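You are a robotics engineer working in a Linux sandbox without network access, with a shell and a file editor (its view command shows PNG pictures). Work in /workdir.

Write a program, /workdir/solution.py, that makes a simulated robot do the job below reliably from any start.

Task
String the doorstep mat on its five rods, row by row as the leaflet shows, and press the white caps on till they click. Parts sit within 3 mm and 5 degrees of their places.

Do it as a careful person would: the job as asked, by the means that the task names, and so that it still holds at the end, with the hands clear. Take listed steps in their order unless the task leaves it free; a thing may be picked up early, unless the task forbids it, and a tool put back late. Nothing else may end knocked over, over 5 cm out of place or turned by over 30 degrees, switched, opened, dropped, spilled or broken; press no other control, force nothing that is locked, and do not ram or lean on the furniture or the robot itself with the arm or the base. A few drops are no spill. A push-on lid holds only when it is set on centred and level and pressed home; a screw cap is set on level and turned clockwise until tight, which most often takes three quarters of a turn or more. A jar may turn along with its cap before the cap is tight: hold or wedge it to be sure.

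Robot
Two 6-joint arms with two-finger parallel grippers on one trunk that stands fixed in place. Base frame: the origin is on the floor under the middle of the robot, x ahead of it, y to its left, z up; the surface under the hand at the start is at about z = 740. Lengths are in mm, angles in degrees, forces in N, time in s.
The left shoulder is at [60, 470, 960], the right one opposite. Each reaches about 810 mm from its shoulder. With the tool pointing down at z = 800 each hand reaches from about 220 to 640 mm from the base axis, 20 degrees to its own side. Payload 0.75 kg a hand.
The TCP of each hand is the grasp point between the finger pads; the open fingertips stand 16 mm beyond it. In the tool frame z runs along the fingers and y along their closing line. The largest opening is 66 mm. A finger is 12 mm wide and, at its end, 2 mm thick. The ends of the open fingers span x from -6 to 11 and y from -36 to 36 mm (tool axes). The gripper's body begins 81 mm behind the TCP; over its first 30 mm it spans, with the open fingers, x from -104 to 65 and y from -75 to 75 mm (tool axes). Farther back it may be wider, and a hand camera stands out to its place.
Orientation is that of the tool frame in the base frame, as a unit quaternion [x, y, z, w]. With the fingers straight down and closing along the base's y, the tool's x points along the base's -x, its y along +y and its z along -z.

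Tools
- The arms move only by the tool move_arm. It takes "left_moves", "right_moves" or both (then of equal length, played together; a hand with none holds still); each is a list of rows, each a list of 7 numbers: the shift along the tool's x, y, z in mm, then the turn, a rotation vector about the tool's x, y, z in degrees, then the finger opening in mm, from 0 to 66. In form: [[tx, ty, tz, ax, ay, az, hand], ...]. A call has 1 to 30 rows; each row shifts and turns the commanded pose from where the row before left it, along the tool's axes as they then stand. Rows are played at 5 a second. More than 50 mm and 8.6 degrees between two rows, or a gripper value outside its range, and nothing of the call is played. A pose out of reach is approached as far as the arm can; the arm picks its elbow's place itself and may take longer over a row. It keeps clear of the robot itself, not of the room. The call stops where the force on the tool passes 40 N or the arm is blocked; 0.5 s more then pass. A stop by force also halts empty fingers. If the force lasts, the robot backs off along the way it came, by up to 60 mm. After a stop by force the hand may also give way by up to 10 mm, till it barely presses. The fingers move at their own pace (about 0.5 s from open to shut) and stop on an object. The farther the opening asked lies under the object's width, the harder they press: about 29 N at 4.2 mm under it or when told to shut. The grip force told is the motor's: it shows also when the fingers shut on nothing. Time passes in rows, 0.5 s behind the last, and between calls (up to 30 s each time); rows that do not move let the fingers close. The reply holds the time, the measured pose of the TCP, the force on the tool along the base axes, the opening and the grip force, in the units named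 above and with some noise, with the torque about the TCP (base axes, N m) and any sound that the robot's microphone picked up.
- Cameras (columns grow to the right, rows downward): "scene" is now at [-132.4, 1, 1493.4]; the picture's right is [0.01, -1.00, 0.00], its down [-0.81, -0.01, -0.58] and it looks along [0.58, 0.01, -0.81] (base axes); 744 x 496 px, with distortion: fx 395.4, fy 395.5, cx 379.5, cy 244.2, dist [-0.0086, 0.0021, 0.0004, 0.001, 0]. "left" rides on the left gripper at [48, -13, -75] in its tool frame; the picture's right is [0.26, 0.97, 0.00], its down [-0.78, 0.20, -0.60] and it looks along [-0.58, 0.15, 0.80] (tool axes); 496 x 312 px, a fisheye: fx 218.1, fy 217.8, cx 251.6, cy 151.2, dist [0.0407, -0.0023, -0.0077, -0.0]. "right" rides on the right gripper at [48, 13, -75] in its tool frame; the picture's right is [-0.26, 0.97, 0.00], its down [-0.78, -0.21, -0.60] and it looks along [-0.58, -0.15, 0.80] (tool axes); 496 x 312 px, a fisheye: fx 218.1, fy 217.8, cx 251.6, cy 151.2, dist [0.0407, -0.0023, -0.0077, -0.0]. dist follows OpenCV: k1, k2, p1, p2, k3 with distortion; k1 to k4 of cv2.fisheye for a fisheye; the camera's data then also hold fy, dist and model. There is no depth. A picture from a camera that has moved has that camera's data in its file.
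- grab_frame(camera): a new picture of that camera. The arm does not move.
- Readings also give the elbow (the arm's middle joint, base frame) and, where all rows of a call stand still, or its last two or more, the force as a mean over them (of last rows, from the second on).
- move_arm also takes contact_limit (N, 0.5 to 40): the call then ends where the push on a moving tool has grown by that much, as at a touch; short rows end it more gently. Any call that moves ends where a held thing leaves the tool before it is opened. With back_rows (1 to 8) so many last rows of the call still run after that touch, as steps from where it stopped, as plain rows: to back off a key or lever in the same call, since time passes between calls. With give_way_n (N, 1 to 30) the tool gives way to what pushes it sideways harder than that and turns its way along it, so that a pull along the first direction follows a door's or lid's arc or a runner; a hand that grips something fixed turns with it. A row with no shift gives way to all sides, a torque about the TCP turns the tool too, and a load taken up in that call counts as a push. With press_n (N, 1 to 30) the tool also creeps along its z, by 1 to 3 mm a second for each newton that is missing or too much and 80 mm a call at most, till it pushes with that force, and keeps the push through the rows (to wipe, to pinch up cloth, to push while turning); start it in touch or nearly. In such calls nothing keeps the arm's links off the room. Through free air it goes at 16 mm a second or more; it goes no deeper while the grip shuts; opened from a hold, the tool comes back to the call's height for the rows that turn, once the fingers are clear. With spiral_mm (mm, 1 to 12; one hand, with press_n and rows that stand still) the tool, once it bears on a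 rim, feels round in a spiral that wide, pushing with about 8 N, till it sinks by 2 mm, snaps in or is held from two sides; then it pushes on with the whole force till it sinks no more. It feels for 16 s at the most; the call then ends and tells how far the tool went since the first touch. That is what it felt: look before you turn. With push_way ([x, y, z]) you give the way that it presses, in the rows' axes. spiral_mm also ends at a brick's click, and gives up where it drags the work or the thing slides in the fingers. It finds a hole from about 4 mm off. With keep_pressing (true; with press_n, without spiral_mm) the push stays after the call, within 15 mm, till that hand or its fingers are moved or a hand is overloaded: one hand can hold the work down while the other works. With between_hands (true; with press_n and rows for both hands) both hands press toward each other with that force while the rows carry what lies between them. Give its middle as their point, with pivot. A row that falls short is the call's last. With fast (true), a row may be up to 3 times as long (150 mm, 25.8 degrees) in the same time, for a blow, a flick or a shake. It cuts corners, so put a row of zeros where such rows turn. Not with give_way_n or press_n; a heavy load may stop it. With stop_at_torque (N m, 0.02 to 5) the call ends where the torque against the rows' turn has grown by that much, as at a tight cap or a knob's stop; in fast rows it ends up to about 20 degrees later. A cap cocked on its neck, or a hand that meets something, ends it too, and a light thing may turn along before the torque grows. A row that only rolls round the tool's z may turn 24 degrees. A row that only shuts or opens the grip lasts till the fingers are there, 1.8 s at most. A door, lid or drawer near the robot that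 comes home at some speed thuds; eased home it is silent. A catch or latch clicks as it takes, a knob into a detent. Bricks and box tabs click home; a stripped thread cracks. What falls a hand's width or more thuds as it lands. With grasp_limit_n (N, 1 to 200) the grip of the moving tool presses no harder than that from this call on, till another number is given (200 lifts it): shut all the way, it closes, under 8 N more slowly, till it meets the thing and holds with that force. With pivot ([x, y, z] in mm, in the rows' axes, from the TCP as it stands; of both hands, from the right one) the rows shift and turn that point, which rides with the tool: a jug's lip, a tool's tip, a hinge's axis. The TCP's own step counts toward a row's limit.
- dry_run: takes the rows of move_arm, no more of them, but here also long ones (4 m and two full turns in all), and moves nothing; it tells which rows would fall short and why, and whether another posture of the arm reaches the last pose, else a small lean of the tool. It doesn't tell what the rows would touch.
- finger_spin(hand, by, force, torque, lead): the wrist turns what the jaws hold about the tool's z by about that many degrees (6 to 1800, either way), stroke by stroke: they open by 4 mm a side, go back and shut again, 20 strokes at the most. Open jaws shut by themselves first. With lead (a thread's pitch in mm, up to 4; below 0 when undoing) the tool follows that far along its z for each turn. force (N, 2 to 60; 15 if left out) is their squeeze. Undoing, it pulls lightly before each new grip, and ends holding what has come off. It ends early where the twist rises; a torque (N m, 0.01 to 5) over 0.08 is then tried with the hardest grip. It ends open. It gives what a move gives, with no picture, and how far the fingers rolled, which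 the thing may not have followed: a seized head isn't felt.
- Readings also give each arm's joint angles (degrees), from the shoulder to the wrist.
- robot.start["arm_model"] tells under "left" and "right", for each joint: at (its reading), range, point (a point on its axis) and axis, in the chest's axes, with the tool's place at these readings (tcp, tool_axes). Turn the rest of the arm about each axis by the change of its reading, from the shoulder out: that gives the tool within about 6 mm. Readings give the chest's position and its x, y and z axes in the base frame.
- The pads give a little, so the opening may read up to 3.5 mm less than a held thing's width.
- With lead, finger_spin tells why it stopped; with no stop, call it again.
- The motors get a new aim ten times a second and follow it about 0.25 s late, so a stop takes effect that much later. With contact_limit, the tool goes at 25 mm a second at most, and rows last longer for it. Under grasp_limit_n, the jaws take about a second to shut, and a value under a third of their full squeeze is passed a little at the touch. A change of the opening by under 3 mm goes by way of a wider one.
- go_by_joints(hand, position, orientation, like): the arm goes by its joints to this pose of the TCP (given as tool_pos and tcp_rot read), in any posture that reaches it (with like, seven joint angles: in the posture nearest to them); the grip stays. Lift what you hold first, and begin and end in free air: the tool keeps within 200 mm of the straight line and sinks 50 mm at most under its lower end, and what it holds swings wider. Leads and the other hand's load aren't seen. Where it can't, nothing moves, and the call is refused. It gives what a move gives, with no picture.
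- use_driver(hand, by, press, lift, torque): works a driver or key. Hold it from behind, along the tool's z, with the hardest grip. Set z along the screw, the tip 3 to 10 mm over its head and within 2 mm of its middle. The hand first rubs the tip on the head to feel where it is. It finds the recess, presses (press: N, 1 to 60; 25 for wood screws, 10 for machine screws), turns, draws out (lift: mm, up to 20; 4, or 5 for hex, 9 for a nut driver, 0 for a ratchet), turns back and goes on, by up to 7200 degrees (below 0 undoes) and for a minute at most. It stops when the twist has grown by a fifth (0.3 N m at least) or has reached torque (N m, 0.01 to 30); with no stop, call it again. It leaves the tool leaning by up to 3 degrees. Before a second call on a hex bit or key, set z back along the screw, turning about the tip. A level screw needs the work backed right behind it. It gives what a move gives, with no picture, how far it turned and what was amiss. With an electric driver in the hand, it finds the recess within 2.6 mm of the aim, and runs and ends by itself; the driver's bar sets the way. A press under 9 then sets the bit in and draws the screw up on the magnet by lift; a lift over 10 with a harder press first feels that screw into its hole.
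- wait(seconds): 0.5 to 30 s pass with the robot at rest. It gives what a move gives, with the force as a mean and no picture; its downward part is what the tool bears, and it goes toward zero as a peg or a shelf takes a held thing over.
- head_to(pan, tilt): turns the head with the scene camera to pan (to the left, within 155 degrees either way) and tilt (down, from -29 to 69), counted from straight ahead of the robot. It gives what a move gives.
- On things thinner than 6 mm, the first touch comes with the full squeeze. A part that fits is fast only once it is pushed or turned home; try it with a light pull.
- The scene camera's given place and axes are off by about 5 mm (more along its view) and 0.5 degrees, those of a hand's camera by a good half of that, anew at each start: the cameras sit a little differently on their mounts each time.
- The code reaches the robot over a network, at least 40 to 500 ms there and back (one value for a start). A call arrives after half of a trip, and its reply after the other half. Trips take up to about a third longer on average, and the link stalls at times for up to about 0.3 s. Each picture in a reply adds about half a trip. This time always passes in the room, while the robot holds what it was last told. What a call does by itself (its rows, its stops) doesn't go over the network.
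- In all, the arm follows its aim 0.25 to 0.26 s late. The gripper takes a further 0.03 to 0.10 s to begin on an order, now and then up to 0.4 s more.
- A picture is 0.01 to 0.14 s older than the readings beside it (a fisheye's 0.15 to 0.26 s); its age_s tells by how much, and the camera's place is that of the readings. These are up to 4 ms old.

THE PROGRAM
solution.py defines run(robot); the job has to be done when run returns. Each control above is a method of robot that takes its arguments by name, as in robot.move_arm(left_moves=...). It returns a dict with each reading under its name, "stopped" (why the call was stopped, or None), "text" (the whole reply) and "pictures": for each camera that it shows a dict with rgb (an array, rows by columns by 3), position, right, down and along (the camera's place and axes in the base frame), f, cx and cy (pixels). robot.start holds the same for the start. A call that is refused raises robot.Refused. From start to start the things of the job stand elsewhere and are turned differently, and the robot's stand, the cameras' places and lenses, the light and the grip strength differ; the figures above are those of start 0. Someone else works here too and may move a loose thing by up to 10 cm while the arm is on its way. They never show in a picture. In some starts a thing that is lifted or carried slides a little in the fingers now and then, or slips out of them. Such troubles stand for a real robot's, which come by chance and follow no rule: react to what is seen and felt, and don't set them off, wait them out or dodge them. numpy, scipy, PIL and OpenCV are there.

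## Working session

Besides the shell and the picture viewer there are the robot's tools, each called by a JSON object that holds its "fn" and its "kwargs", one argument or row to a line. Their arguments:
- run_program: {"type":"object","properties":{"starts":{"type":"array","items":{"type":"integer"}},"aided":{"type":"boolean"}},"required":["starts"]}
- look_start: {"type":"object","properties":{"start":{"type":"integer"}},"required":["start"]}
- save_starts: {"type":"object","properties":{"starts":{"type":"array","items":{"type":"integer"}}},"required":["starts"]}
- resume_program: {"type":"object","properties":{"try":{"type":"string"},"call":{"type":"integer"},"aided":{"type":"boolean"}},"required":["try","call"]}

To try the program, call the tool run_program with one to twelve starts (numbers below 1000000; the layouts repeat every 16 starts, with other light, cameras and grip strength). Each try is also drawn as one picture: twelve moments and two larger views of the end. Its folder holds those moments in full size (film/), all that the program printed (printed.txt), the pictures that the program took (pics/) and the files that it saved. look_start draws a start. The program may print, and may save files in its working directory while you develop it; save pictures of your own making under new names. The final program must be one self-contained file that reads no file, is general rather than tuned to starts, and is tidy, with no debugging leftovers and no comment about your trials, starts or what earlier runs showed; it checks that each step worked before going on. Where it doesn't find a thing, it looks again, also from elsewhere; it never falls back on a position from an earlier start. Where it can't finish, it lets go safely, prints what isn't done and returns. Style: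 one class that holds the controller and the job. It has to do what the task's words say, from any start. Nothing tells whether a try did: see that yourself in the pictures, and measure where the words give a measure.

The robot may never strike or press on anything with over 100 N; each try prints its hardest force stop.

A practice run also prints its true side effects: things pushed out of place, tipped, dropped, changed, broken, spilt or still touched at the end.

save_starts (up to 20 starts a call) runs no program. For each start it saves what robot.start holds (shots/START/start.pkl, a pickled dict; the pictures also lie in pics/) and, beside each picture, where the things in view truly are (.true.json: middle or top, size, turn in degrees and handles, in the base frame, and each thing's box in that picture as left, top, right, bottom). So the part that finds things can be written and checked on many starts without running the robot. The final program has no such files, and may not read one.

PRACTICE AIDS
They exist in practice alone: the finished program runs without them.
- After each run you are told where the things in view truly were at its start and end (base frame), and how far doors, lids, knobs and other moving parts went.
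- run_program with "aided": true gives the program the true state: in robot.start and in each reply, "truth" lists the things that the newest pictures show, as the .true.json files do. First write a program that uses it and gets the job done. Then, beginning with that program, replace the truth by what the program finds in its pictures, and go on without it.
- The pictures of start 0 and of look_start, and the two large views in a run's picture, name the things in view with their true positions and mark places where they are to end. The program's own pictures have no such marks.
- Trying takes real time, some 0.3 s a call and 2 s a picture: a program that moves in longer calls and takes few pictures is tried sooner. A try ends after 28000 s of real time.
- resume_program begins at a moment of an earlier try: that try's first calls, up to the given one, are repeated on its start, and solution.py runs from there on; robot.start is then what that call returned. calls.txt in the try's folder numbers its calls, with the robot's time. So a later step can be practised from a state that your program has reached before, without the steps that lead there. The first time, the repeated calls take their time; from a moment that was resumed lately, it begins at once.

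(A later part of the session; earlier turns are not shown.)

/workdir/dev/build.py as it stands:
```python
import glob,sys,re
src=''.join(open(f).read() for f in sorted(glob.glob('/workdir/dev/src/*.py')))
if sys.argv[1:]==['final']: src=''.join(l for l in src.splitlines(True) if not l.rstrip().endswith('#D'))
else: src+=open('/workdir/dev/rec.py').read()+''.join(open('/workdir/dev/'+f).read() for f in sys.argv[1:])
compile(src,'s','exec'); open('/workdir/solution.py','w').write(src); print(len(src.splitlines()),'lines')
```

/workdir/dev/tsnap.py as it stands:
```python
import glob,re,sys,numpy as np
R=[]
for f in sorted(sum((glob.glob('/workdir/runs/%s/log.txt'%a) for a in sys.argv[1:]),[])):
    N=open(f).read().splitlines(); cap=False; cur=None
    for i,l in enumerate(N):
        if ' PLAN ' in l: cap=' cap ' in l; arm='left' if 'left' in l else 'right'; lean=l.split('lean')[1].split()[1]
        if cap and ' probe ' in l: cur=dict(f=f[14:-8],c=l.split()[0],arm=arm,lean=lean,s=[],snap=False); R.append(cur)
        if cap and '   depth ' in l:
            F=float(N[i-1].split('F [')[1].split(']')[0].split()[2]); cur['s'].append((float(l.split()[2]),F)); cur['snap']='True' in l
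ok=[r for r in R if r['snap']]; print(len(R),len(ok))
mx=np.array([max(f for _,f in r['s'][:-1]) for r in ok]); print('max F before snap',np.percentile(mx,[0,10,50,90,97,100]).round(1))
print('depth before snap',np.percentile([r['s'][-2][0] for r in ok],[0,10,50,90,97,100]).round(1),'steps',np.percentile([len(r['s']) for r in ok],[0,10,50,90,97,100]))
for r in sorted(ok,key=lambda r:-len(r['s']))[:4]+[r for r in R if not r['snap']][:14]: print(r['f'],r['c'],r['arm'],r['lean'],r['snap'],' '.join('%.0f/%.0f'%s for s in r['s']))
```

View /tmp/a.png

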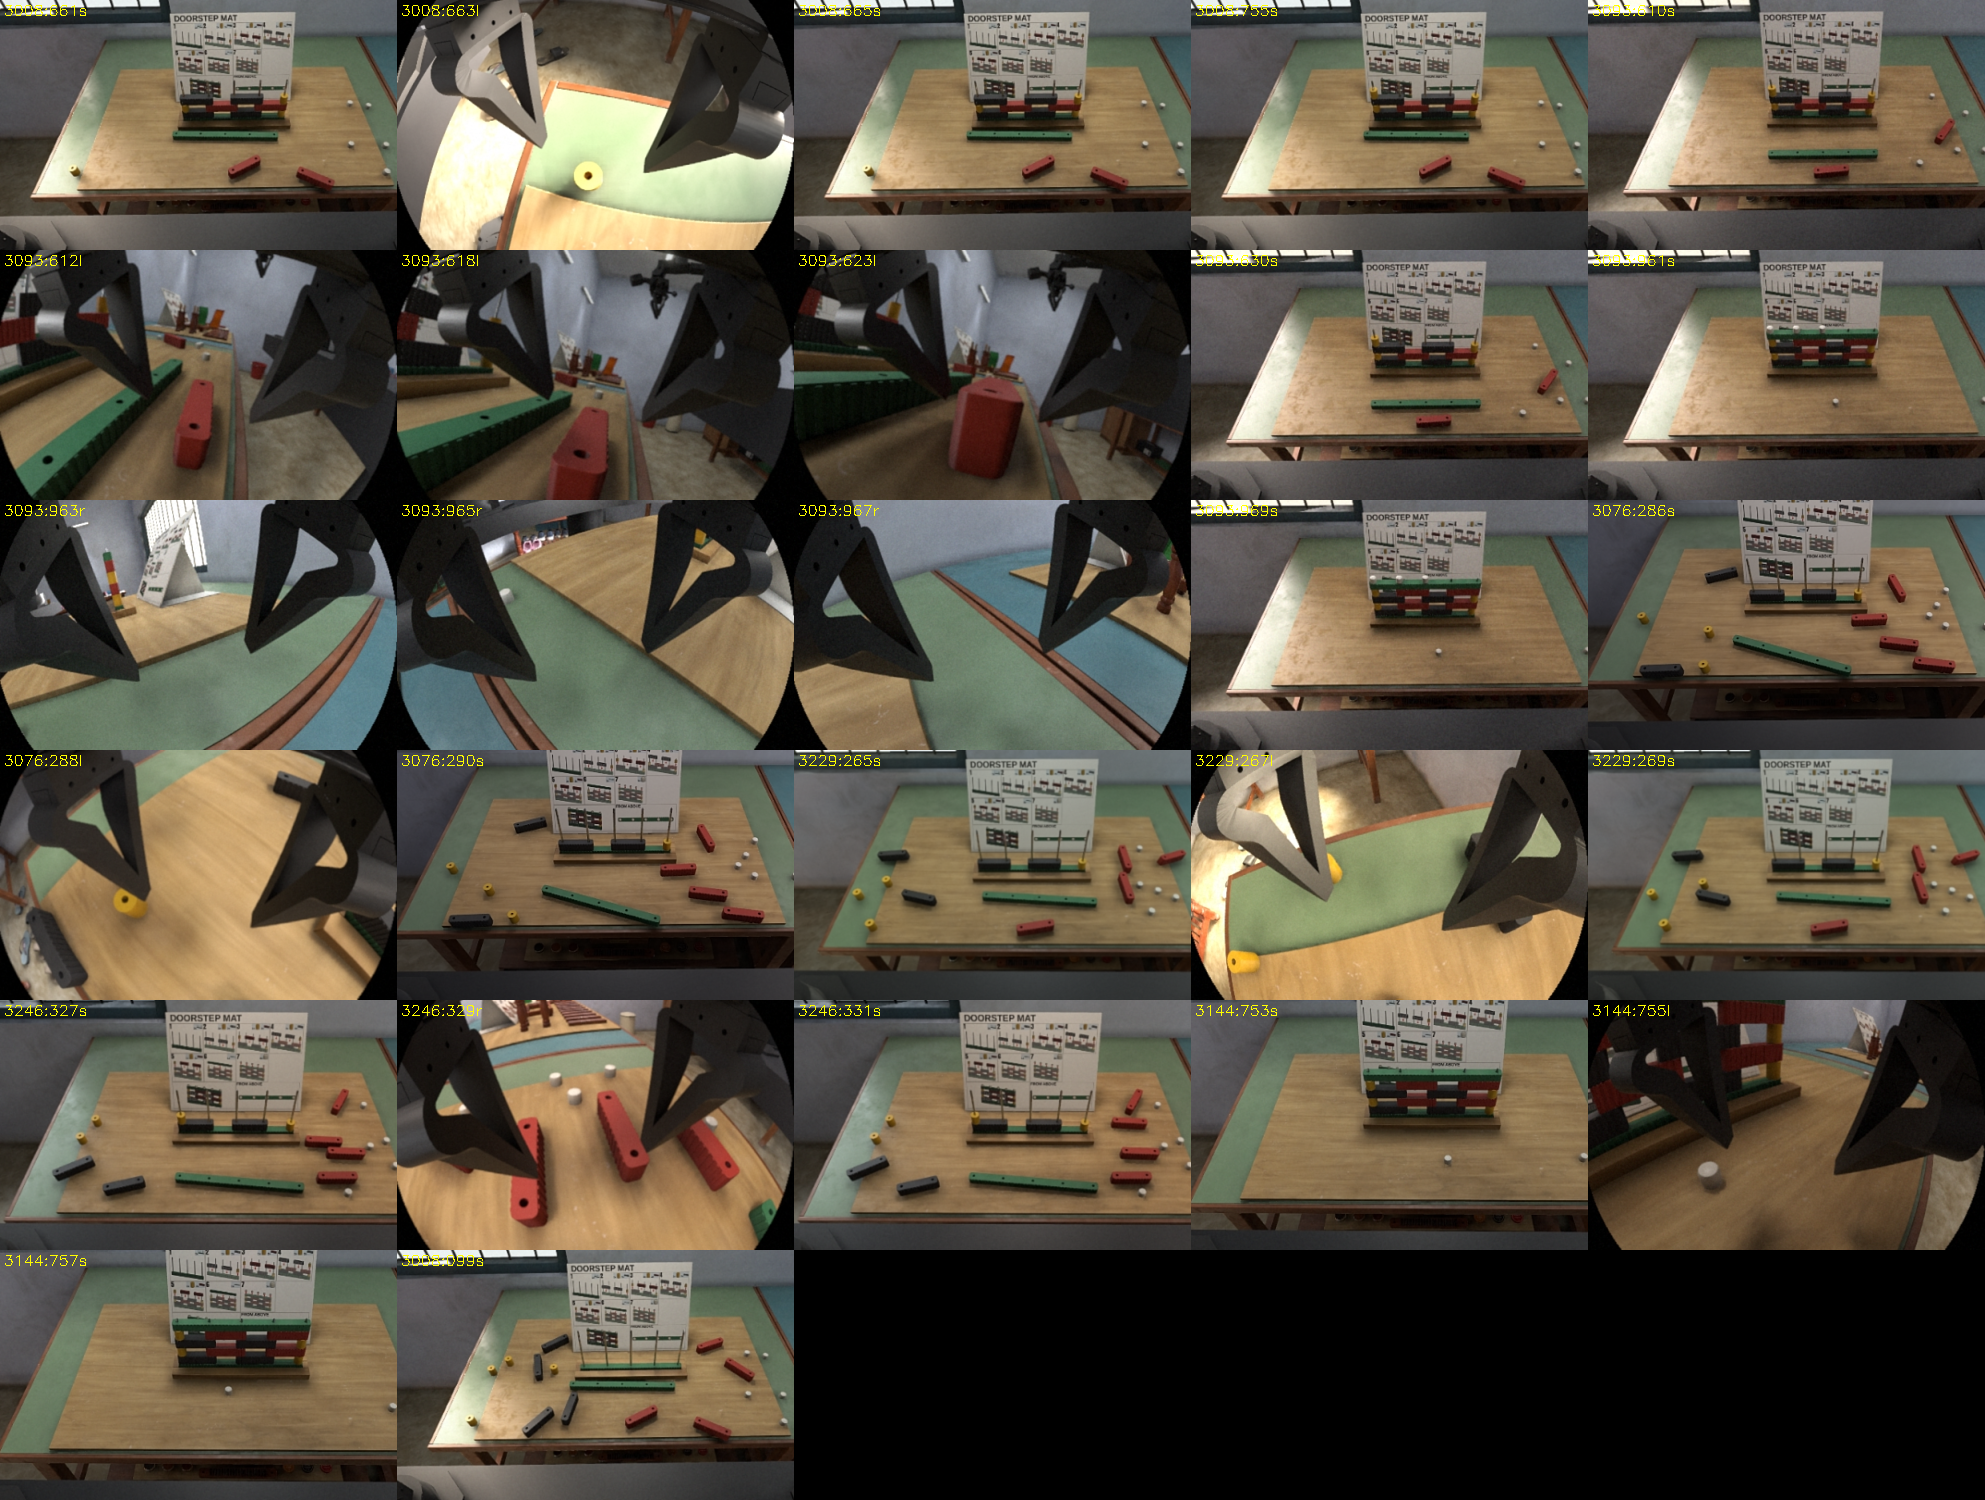

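```bash
cd /workdir/dev; python build.py
```

```text
1790 lines
```

{"fn": "run_program", "kwargs": {
  "starts": [3246,3008,3093],
  "aided": true
}}

```text
start 3246: the program ran to its end; ended at 1401 s after 917 calls; force stops 0; side effects: none; picture: runs/030_start3246/film.png
truly, at the start (base frame, mm): black mat link middle [316.0, 282.0, 764.0], turned 105.0 degrees; black mat link middle [633.0, 230.0, 764.0], turned -166.0 degrees; round spacer middle [548.0, 419.0, 764.0], turned 56.0 degrees; red mat link middle [343.0, -289.0, 764.0], turned -90.0 degrees; red mat link middle [425.0, -331.0, 764.0], turned 88.0 degrees; round spacer middle [272.0, 110.0, 764.0], turned -76.0 degrees; black mat link middle [372.0, 434.0, 764.0], turned 120.0 degrees; black mat link middle [480.0, 289.0, 764.0], turned 11.0 degrees; round spacer middle [477.0, 445.0, 764.0], turned -161.0 degrees; red mat link middle [637.0, -361.0, 764.0], turned 149.0 degrees; red mat link middle [467.0, -275.0, 764.0], turned 87.0 degrees; round spacer middle [599.0, 352.0, 764.0], turned 145.0 degrees; long edge strip middle [329.0, -23.0, 760.0], turned 85.0 degrees; rod cap middle [302.0, -312.0, 758.0], turned 107.0 degrees; rod cap middle [387.0, -466.0, 758.0], turned -155.0 degrees; rod cap middle [457.0, -413.0, 758.0], turned -153.0 degrees
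truly, at the end (base frame, mm): black mat link middle [507.0, 104.0, 854.0], turned -90.0 degrees; black mat link middle [506.0, 103.0, 794.0], turned 90.0 degrees; round spacer middle [506.0, -177.0, 854.0], turned 141.0 degrees; red mat link middle [506.0, -137.0, 884.0], turned 90.0 degrees; red mat link middle [506.0, -137.0, 824.0], turned -91.0 degrees; round spacer middle [506.0, 143.0, 824.0], turned -78.0 degrees; black mat link middle [506.0, -57.0, 854.0], turned -90.0 degrees; black mat link middle [507.0, -57.0, 794.0], turned -89.0 degrees; round spacer middle [506.0, 143.0, 884.0], turned -86.0 degrees; red mat link middle [506.0, 23.0, 884.0], turned -90.0 degrees; red mat link middle [506.0, 23.0, 824.0], turned -90.0 degrees; round spacer middle [507.0, -176.0, 794.0], turned -144.0 degrees; long edge strip middle [506.0, -17.0, 910.0], turned 90.0 degrees; rod cap middle [506.0, 63.0, 931.0], turned -128.0 degrees; rod cap middle [506.0, -177.0, 931.0], turned 98.0 degrees; rod cap middle [506.0, 143.0, 931.0], turned -20.0 degrees
filled 18 setbacks 2 cpu 143

start 3008: the program ran to its end; ended at 1526 s after 939 calls; force stops 0; side effects: none; picture: runs/030_start3008/film.png
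truly, at the start (base frame, mm): black mat link middle [392.0, 174.0, 764.0], turned -12.0 degrees; black mat link middle [345.0, 262.0, 764.0], turned -40.0 degrees; round spacer middle [358.0, 472.0, 755.0], turned -46.0 degrees; red mat link middle [313.0, -248.0, 764.0], turned -118.0 degrees; red mat link middle [665.0, -311.0, 764.0], turned -67.0 degrees; round spacer middle [556.0, 247.0, 764.0], turned -109.0 degrees; black mat link middle [569.0, 305.0, 764.0], turned 13.0 degrees; black mat link middle [687.0, 262.0, 764.0], turned -53.0 degrees; round spacer middle [562.0, 466.0, 755.0], turned 136.0 degrees; red mat link middle [357.0, -45.0, 764.0], turned 119.0 degrees; red mat link middle [543.0, -387.0, 764.0], turned 42.0 degrees; round spacer middle [598.0, 413.0, 764.0], turned -80.0 degrees; long edge strip middle [481.0, 13.0, 760.0], turned 88.0 degrees; rod cap middle [336.0, -469.0, 758.0], turned -17.0 degrees; rod cap middle [441.0, -391.0, 758.0], turned 74.0 degrees; rod cap middle [443.0, -508.0, 749.0], turned 115.0 degrees
truly, at the end (base frame, mm): black mat link middle [556.0, -56.0, 794.0], turned -91.0 degrees; black mat link middle [556.0, -57.0, 854.0], turned 90.0 degrees; round spacer middle [555.0, 144.0, 884.0], turned -5.0 degrees; red mat link middle [556.0, -136.0, 884.0], turned 90.0 degrees; red mat link middle [556.0, 24.0, 824.0], turned 90.0 degrees; round spacer middle [556.0, -177.0, 794.0], turned -105.0 degrees; black mat link middle [555.0, 103.0, 854.0], turned -90.0 degrees; black mat link middle [556.0, 104.0, 794.0], turned -90.0 degrees; round spacer middle [556.0, -177.0, 854.0], turned 140.0 degrees; red mat link middle [556.0, 23.0, 884.0], turned 90.0 degrees; red mat link middle [556.0, -137.0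, 824.0], turned 90.0 degrees; round spacer middle [555.0, 144.0, 824.0], turned -110.0 degrees; long edge strip middle [555.0, -16.0, 910.0], turned 90.0 degrees; rod cap middle [556.0, -176.0, 931.0], turned 109.0 degrees; rod cap middle [556.0, 144.0, 931.0], turned -54.0 degrees; rod cap middle [556.0, -96.0, 931.0], turned 64.0 degrees
filled 18 setbacks 0 cpu 123

start 3093: the program ran to its end; ended at 1580 s after 941 calls; force stops 0; side effects: none; picture: runs/030_start3093/film.png
truly, at the start (base frame, mm): black mat link middle [416.0, 268.0, 764.0], turned 38.0 degrees; black mat link middle [608.0, 82.0, 764.0], turned 90.0 degrees; round spacer middle [467.0, 112.0, 764.0], turned -27.0 degrees; red mat link middle [455.0, -162.0, 764.0], turned -83.0 degrees; red mat link middle [481.0, -427.0, 764.0], turned 140.0 degrees; round spacer middle [567.0, 284.0, 764.0], turned -131.0 degrees; black mat link middle [547.0, 195.0, 764.0], turned 12.0 degrees; black mat link middle [657.0, 277.0, 764.0], turned -30.0 degrees; round spacer middle [365.0, 439.0, 764.0], turned 121.0 degrees; red mat link middle [330.0, -41.0, 764.0], turned -85.0 degrees; red mat link middle [689.0, -315.0, 764.0], turned 123.0 degrees; round spacer middle [648.0, 359.0, 764.0], turned -123.0 degrees; long edge strip middle [396.0, -17.0, 760.0], turned -90.0 degrees; rod cap middle [361.0, -316.0, 758.0], turned -70.0 degrees; rod cap middle [407.0, -447.0, 758.0], turned -75.0 degrees; rod cap middle [413.0, -541.0, 749.0], turned -32.0 degrees
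truly, at the end (base frame, mm): black mat link middle [555.0, -57.0, 854.0], turned 90.0 degrees; black mat link middle [555.0, 104.0, 794.0], turned 90.0 degrees; round spacer middle [556.0, -177.0, 794.0], turned -32.0 degrees; red mat link middle [556.0, 23.0, 824.0], turned -90.0 degrees; red mat link middle [556.0, -138.0, 884.0], turned 90.0 degrees; round spacer middle [556.0, -177.0, 854.0], turned -112.0 degrees; black mat link middle [556.0, -57.0, 794.0], turned 90.0 degrees; black mat link middle [556.0, 103.0, 854.0], turned -90.0 degrees; round spacer middle [556.0, 143.0, 884.0], turned -128.0 degrees; red mat link middle [556.0, 22.0, 884.0], turned -90.0 degrees; red mat link middle [556.0, -137.0, 824.0], turned -90.0 degrees; round spacer middle [556.0, 142.0, 824.0], turned -173.0 degrees; long edge strip middle [555.0, -17.0, 910.0], turned -90.0 degrees; rod cap middle [556.0, 143.0, 931.0], turned 162.0 degrees; rod cap middle [556.0, 63.0, 931.0], turned 31.0 degrees; rod cap middle [556.0, -177.0, 931.0], turned -179.0 degrees
filled 18 setbacks 2 cpu 212
```

```bash
cd /workdir/dev; cp /tmp/final028.py ../solution.py; python tsnap.py '030*'; grep -h -B2 "SETBACK" ../runs/030*/log.txt | cut -c1-170; grep -h "inspect spacer" ../runs/030_start3008/log.txt; grep -h "found cap" ../runs/030_start3093/log.txt; echo; awk '/PLAN 6/{n++} n==2' ../runs/030_start3246/log.txt | grep -v "   depth" | cut -c1-170 | head -40
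```

```text
16 15
max F before snap [ 5.2  5.8  8.9 10.6 10.9 11. ]
depth before snap [ 9.3 10.2 11.1 12.5 13.  13. ] steps [ 6.    6.    7.    9.6  11.74 13.  ]
030_start3093 808 right 50 True -2/0 1/2 1/3 3/0 5/3 10/3 11/3 11/4 11/4 11/6 11/7 11/7 12/4
030_start3008 816 right 49 True -5/-0 -6/0 -6/-1 -5/-0 -4/0 9/5 9/6 9/7 9/9 10/13
030_start3246 790 right 49 True -2/3 2/3 5/3 10/3 11/6 11/6 11/7 11/9 12/10
030_start3008 857 right 49 True -3/3 0/2 5/1 8/3 10/5 10/6 10/9 11/12
030_start3093 798 right 50 False -5/1 -4/-0 1/-0 1/10
232     travel [555.7 273.4 831.6] miss [0.4 4.3 0.9 0.8 0.0 -0.1] w 66.00
233   inspect spacer [578.5 290.8 761.0] [13.7 1.7 -3.0] up -0.00 [0.15] 0.00 True
233 SETBACK the spacer is not where it was seen
--
871     travel [573.3 -534.3 814.8] miss [1.2 -2.8 -0.1 -0.1 0.0 0.1] w 65.80
872   inspect cap [599.9 -536.6 749.0] [3.5 4.0 -0.0] up 1.00 [0.06 0.03 0.05] 0.54 True
872 SETBACK the cap is not where it was seen
--
80     travel [595.5 224.1 867.4] miss [-2.5 -0.6 -17.5 0.2 1.9 -0.0] w 66.00
81   inspect black link [609.5 212.2 802.4] [-22.4 -21.6 38.4] up 0.03 [0.39] 0.00 True
81 SETBACK the black link is not where it was seen
--
430     travel [504.5 -51.4 982.3] miss [-3.7 -1.5 -10.8 0.9 0.6 -0.5] w 23.10
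432   held [5.6 0.1 2.8 -0.1 -4.0 -0.2] [0.70] at [501.7 -52.4 956.1]
432 SETBACK the black link sits badly in the fingers
190   inspect spacer [553.2 254.0 764.2] [-0.47 0.29 0.17] up 1.00 [0.73] 1.00 True
215   inspect spacer [366.4 106.6 764.3] [-0.16 0.65 0.28] up 1.00 [0.72] 0.90 True
257   inspect spacer [592.9 420.9 764.2] [-0.98 -0.16 0.17] up 1.00 [0.76] 0.93 True
503   inspect spacer [557.2 473.1 755.2] [0.9 1.0 -0.2] up 1.00 [0.80] 0.89 True
532   inspect spacer [365.0 67.1 764.3] [-0.85 0.59 0.26] up 1.00 [0.69] 1.00 True
572   inspect spacer [352.0 476.4 755.2] [-0.02 -0.57 0.09] up 1.00 [0.64] 0.11 True
4   found cap [426.9 -546.7 749.0] 0.57 scene
4   found cap [420.7 -451.2 758.0] 0.56 scene
4   found cap [372.0 -318.1 758.0] 0.53 scene
4   found cap [596.4 -540.5 749.0] 0.53 scene
4   found cap [680.7 -436.7 758.0] 0.52 scene
706   found cap [578.7 -530.0 749.1] 0.55 scene
730   found cap [405.7 -52.6 758.0] 0.54 scene
874   found cap [403.5 -12.2 758.0] 0.51 scene

742 PLAN 6 cap [353.4 -13.9 757.9] left 1.91 rods [4.5 0.0 11.4] lean 9 10 depth 12 t 1145
743     travel [349.0 -15.2 809.1] miss [0.3 0.6 -1.8 0.3 0.3 -0.1] w 43.90
744     glide [-0.3 -0.6 -8.0] miss [0.54 -0.05 0.76 -0.25 -0.24 -0.05] F [1.7 -1.7 2.1] w 43.90 q3 57.48
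746   near [0.18 -0.38 -0.71 -0.06 0.05 -0.05] [0.72]
746   near share 1.00
747     glide [-0.2 -0.4 -16.5] miss [-1.0 -0.8 0.7 -0.1 -0.0 -0.1] F [-3.0 5.6 2.3] w 43.90 q3 57.31
748     glide [1.0 0.8 -14.7] miss [-0.06 -0.35 -0.27 -0.12 -0.18 0.00] F [1.1 -2.2 2.9] w 43.90 q3 57.65
750   near [0.1 -0.3 -1.5 -0.2 0.0 -0.1] [0.70 0.76]
750   near share 1.00
752   gripped 18.70 20.00
753     glide [0.0 0.0 26.6] miss [-0.0 1.4 -4.4 0.7 0.1 0.2] F [-0.8 0.5 -3.9] w 18.70 q3 56.88
755   held [-1.0 0.2 -1.0 0.0 -0.9 0.0] [0.64] at [354.2 -12.9 779.6]
756     travel [500.5 145.5 978.1] miss [-0.5 -0.2 3.3 -0.8 0.3 0.1] w 18.70
757     glide [0.5 0.2 -15.3] miss [1.1 0.1 -0.4 -0.0 0.2 -0.1] F [2.0 -2.0 3.9] w 18.70 q3 54.40
759   held [-0.00 0.02 0.13 -0.02 -0.16 -0.00] [0.52] at [506.4 146.7 954.8]
759   probe (0, 0) 0.19 12.00
760     glide [-1.1 -0.1 -6.0] miss [-0.11 -0.90 -0.65 0.03 0.13 -0.28] F [11.6 -8.8 2.2] w 18.70 q3 56.09
761     glide [0.1 0.9 -4.0] miss [1.0 0.7 0.4 0.3 -0.5 0.1] F [10.1 -9.4 0.9] w 18.70 q3 57.17
762     glide [-1.0 -0.7 -4.0] miss [-1.6 -0.2 -0.7 -0.2 0.0 -0.0] F [2.8 -2.0 -1.8] w 18.70 q3 58.47
763     glide [1.6 0.2 -4.0] miss [-0.69 -0.10 -0.93 0.15 0.12 0.20] F [-4.6 3.5 -0.2] w 18.70 q3 58.47
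764     glide [0.0 0.0 -4.0] miss [0.4 0.0 2.1 0.0 0.0 0.1] F [-0.4 0.4 2.6] w 18.70 q3 58.53
765     glide [0.0 0.0 -4.0] miss [1.4 -0.4 2.4 -0.1 -0.4 -0.1] F [3.0 -2.5 9.4] w 18.70 q3 58.80
766     glide [0.0 0.0 -4.0] miss [0.8 0.3 3.2 -0.2 -0.3 -0.0] F [5.0 -4.3 15.9] w 18.70 q3 59.26
768     glide [0.0 0.0 37.8] miss [-3.1 1.0 -14.0 0.5 1.2 0.0] F [-6.6 3.9 -3.2] w 30.60 q3 54.96
769     glide [0.0 0.0 14.1] miss [0.3 -0.3 2.3 -0.2 -0.1 0.1] F [-7.9 5.1 -2.9] w 30.60 q3 51.95
770     travel [250.0 520.0 1050.0] miss [1.2 1.0 2.2 -1.3 -1.0 -0.4] w 30.60
771   changes [0.01 0.02 0.06]
771   sits cap scene [-0.01 0.00 -0.05] 0.76 0.50
772   changes [0.02 0.02 0.06]
772   sits cap scene [-0.01 0.01 -0.04] 0.16 0.50
773     travel [291.2 -270.8 815.3] miss [3.1 -4.6 0.4 -0.8 -0.6 0.1] w 66.00
774   inspect cap [301.4 -308.5 757.7] [-0.1 1.1 -0.3] up 1.00 [0.70] 0.88 True
```

```bash
cd /workdir; cmp solution.py /tmp/final028.py && echo same; wc -l solution.py; python -m py_compile solution.py && echo compiles; grep -nE "truth|open\(|imwrite|pickle|start [0-9]|trial|debug|TODO" solution.py | head; grep -n "^class \|^def " solution.py; ls
```

```text
same
1744 solution.py
compiles
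24:def shift(x=0.0, y=0.0, z=0.0):
30:def turn(axis, angle):
39:def nudge(pose, step):
46:def step_between(start, end):
52:def unlike(poses, other):
57:def carry(pose, points):
62:def unit(vectors):
66:def heading(direction):
70:def levelled(pose):
75:def pointing(yaw, lean):
95:def chain(base, joints):
104:def jacobian(frames, point):
110:def joint_errors(joints, error):
117:def arm_frames(arm, joints, error):
122:def true_joints(arm, tools):
140:def solve_joints(arm, tool):
146:def strain(arm, tools):
154:def tool_steps(arm, aims):
160:def sharpen(arm, joints, tool):
171:def solid(corners):
178:def skin(corners, spacing=7):
187:def box(xs, ys, zs):
191:def ring(length, width, radius, z):
201:def circle(radius, z):
205:def part_shape(colour, rings, holes):
214:def bar_shape(colour, length, height, holes):
239:def inset(area, jig, points):
245:def hover(shape, pose, jig, border=0):
251:def rested(shape, pose, jig, border=0):
256:def fingers(opening):
264:def screened(body, eye, points, margin):
276:def camera_pose(picture):
283:def make_view(picture, owner):
299:def true_camera(view, error):
306:def place_view(view):
314:def project(view, points):
329:def visible(view, points, margin=1.0):
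342:def sample(image, pixels):
349:def loop_samples(loop, eye, count):
359:def model_edges(shape, eye):
386:def common_offsets(clearness, offsets, slope, radius):
396:def match_edges(view, shape, pose, radius):
442:def firmness(spread, frame=np.eye(4)):
448:def fit_pose(views, shape, expected, firm, start=None, radii=(12, 8, 5, 4, 3, 2, 2, 2)):
468:def adjust(views, things, radii):
510:def ramp(values, zero, one):
514:def level_grid(xs, ys, z):
518:def wood_tint(views, points):
525:def colour_maps(image, tint, window):
541:def stencil(shape, yaw):
552:def colour_peaks(plan, grid, shape, count):
564:def find_jig(view):
580:def spine(part):
586:def core(part):
591:def gap(part, other, axes=2):
597:def covers(part, other, eye):
603:def colour_share(view, shape, pose):
618:def hole_shades(views, shape, poses):
631:def toward(eye, pose, higher):
637:def propped_poses(shape, pose, eye, maps):
648:def upended_poses(shape, pose, eye):
654:def judged_fit(views, shape, start, bench, steady, rise=1.5):
677:def measure_loose(views, shape, places, bench, effort=0):
713:def in_sight(view, bench, points):
721:def table_spots(jig):
728:def likely_places(view, bench, shape, grid, count):
735:def find_parts(view, bench, kinds):
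747:def measure_again(views, bench, part):
758:def rough_errors(arm, views, parts):
789:def measure_gripped(view, shape, hold, *more_views):
853:def height_maps(jig, parts):
873:def hand_points(side, opening):
879:def hand_corners(side):
884:def clearance(maps, points):
891:def free_fall(maps, shape, pose):
896:def headroom(maps, arm, joints, opening, load=np.zeros((0, 3))):
903:def find_path(maps, arm, end):
931:def twins(shape):
938:def grasps(kind):
956:def site(purpose, shape, ground, options):
965:def pick_site(part):
976:def rest_site(shape, pose, jig):
984:def rod_site(slot, grade=SNUG):
991:def appraise(arm, ways, place):
1011:def best_stance(maps, arm, way, place, tools, costs, bounds):
1033:def best_move(arms, ways, source, target, maps_before, maps_after, effort):
1051:def free_spots(shape, jig, others, roll):
1065:def plan_move(arms, jig, part, slot, others):
1094:def plan_removal(arms, jig, part, others):
1104:def mat_slots(jig):
1139:def new_arm(name, side):
1146:class Setback(Exception):
1150:class MatJob:
1743:def run(robot):
__pycache__
dev
pics
runs
shots
solution.py
start0
view
```

```bash
cd /workdir; sed -n 1,140p solution.py
```

```text
"""Strings the doorstep mat on its five rods and presses the caps on.

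Lengths are in mm, angles in degrees, poses are 4 x 4 matrices in the base frame.
"""
from contextlib import suppress
from functools import lru_cache
from itertools import product
from types import SimpleNamespace as Record

import cv2
import numpy as np
from numpy.linalg import inv, norm
from scipy import ndimage
from scipy.linalg import block_diag
from scipy.spatial import ConvexHull
from scipy.spatial.distance import cdist
from scipy.spatial.transform import Rotation

X, Y, Z = np.eye(3)


# ---------------------------------------------------------------- poses

def shift(x=0.0, y=0.0, z=0.0):
    pose = np.eye(4)
    pose[:3, 3] = x, y, z
    return pose


def turn(axis, angle):
    """A turn about the axis 'x', 'y' or 'z'."""
    i, j = {'x': (1, 2), 'y': (2, 0), 'z': (0, 1)}[axis]
    cos, sin = np.cos(np.radians(angle)), np.sin(np.radians(angle))
    pose = np.eye(4)
    pose[i, i], pose[i, j], pose[j, i], pose[j, j] = cos, -sin, sin, cos
    return pose


def nudge(pose, step):
    """The pose shifted by step[:3] and turned on the spot by the rotation vector step[3:]."""
    moved = shift(*(pose[:3, 3] + step[:3]))
    moved[:3, :3] = cv2.Rodrigues(np.radians(step[3:]))[0] @ pose[:3, :3]
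    return moved


def step_between(start, end):
    """The step for which nudge(start, step) is end."""
    spin = Rotation.from_matrix(end[:3, :3] @ start[:3, :3].T).as_rotvec(degrees=True)
    return np.r_[end[:3, 3] - start[:3, 3], spin]


def unlike(poses, other):
    """How differently each of the poses is turned than the other, from 0 to 2.8."""
    return norm(poses[:, :3, :3] - other[:3, :3], axis=(1, 2))


def carry(pose, points):
    """The points moved by the pose."""
    return points @ pose[:3, :3].T + pose[:3, 3]


def unit(vectors):
    return vectors / (norm(vectors, axis=-1, keepdims=True) + 1e-12)


def heading(direction):
    return np.degrees(np.arctan2(direction[1], direction[0]))


def levelled(pose):
    """The upright pose with the same place and heading."""
    return shift(*pose[:3, 3]) @ turn('z', heading(pose[:3, 0]))


def pointing(yaw, lean):
    """The tool pointing down, its tip swung by lean toward the heading yaw, its camera beneath."""
    return turn('z', yaw) @ turn('y', 180 - lean)


# ---------------------------------------------------------------- arms

JOINT_AXES = 'zyyzyz'
JOINT_PLACES = [shift(), shift(), shift(59.55, 0, 300), shift(z=300), shift(), shift(z=199.8)]
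JOINT_RANGE = np.array([[-120, -85, 20, -165, 16, -168], [120, 66, 165, 165, 112, 168]])

# What sets an arm's true pose apart from its readings, and how large that usually is: the
# joints' zeros, their sag, the stand of the shoulder and the seat of the hand's camera.
ZERO, SAG, STAND, SEAT = (slice(i, i + 6) for i in (0, 6, 12, 18))
ARM_SPREAD = np.array([2, 1, 1, 4, 4, 4] + [0.01, 0.5, 0.5, 1, 1, 0.01]
                      + [8, 8, 6, 0.8, 0.8, 0.01] + [3, 3, 4, 0.4, 0.4, 0.4])
HEAD_SPREAD = np.array([8, 8, 8, 0.7, 0.7, 0.7])
NO_ERROR = np.zeros(len(ARM_SPREAD))


def chain(base, joints):
    """The frames behind the six joints; the last is the tool's."""
    frames = []
    for place, axis, angle in zip(JOINT_PLACES, JOINT_AXES, joints):
        base = base @ place @ turn(axis, angle)
        frames.append(base)
    return np.array(frames)


def jacobian(frames, point):
    """The step of a point on the hand for one degree of each joint."""
    axes = frames[range(6), :3, ['xyz'.index(axis) for axis in JOINT_AXES]]
    return np.vstack([np.radians(np.cross(axes, point - frames[:, :3, 3])).T, axes.T])


def joint_errors(joints, error):
    """By how much the joints truly stand off their readings."""
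    frames = chain(np.eye(4), joints)
    levers = -np.degrees(jacobian(frames, carry(frames[-1], -110 * Z))[2]) / 1000
    return error[ZERO] + error[SAG] * levers


def arm_frames(arm, joints, error):
    """The true frames of an arm at these joint readings."""
    return chain(nudge(arm.shoulder, error[STAND]), joints + joint_errors(joints, error))


def true_joints(arm, tools):
    """The true joint angles for one or many tool poses, or as near them as the arm is long."""
    tools = inv(nudge(arm.shoulder, arm.error[STAND])) @ tools
    x, y, z = np.moveaxis(tools[..., :3, 3] - JOINT_PLACES[5][2, 3] * tools[..., :3, 2], -1, 0)
    upper, fore = norm(JOINT_PLACES[2][:3, 3]), JOINT_PLACES[3][2, 3]
    crook = np.arctan2(JOINT_PLACES[2][0, 3], JOINT_PLACES[2][2, 3])
    bend = np.arccos(np.clip((x * x + y * y + z * z - upper ** 2 - fore ** 2) / (2 * upper * fore), -1, 1))
    waist = np.arctan2(y, x)
    dip = np.arctan2(np.hypot(x, y), z) - np.arctan2(fore * np.sin(bend), upper + fore * np.cos(bend)) + bend
    side = np.stack([-np.sin(waist), np.cos(waist), 0 * waist], -1)
    along = np.stack([np.cos(waist) * np.sin(dip), np.sin(waist) * np.sin(dip), np.cos(dip)], -1)
    wrist = np.stack([np.cross(side, along), side, along], -2) @ tools[..., :3, :3]
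    return np.degrees(np.stack([waist, dip - bend - crook, bend + crook,
                                np.arctan2(wrist[..., 1, 2], wrist[..., 0, 2]),
                                np.arccos(np.clip(wrist[..., 2, 2], -1, 1)),
                                np.arctan2(wrist[..., 2, 1], -wrist[..., 2, 0])], -1))


def solve_joints(arm, tool):
```

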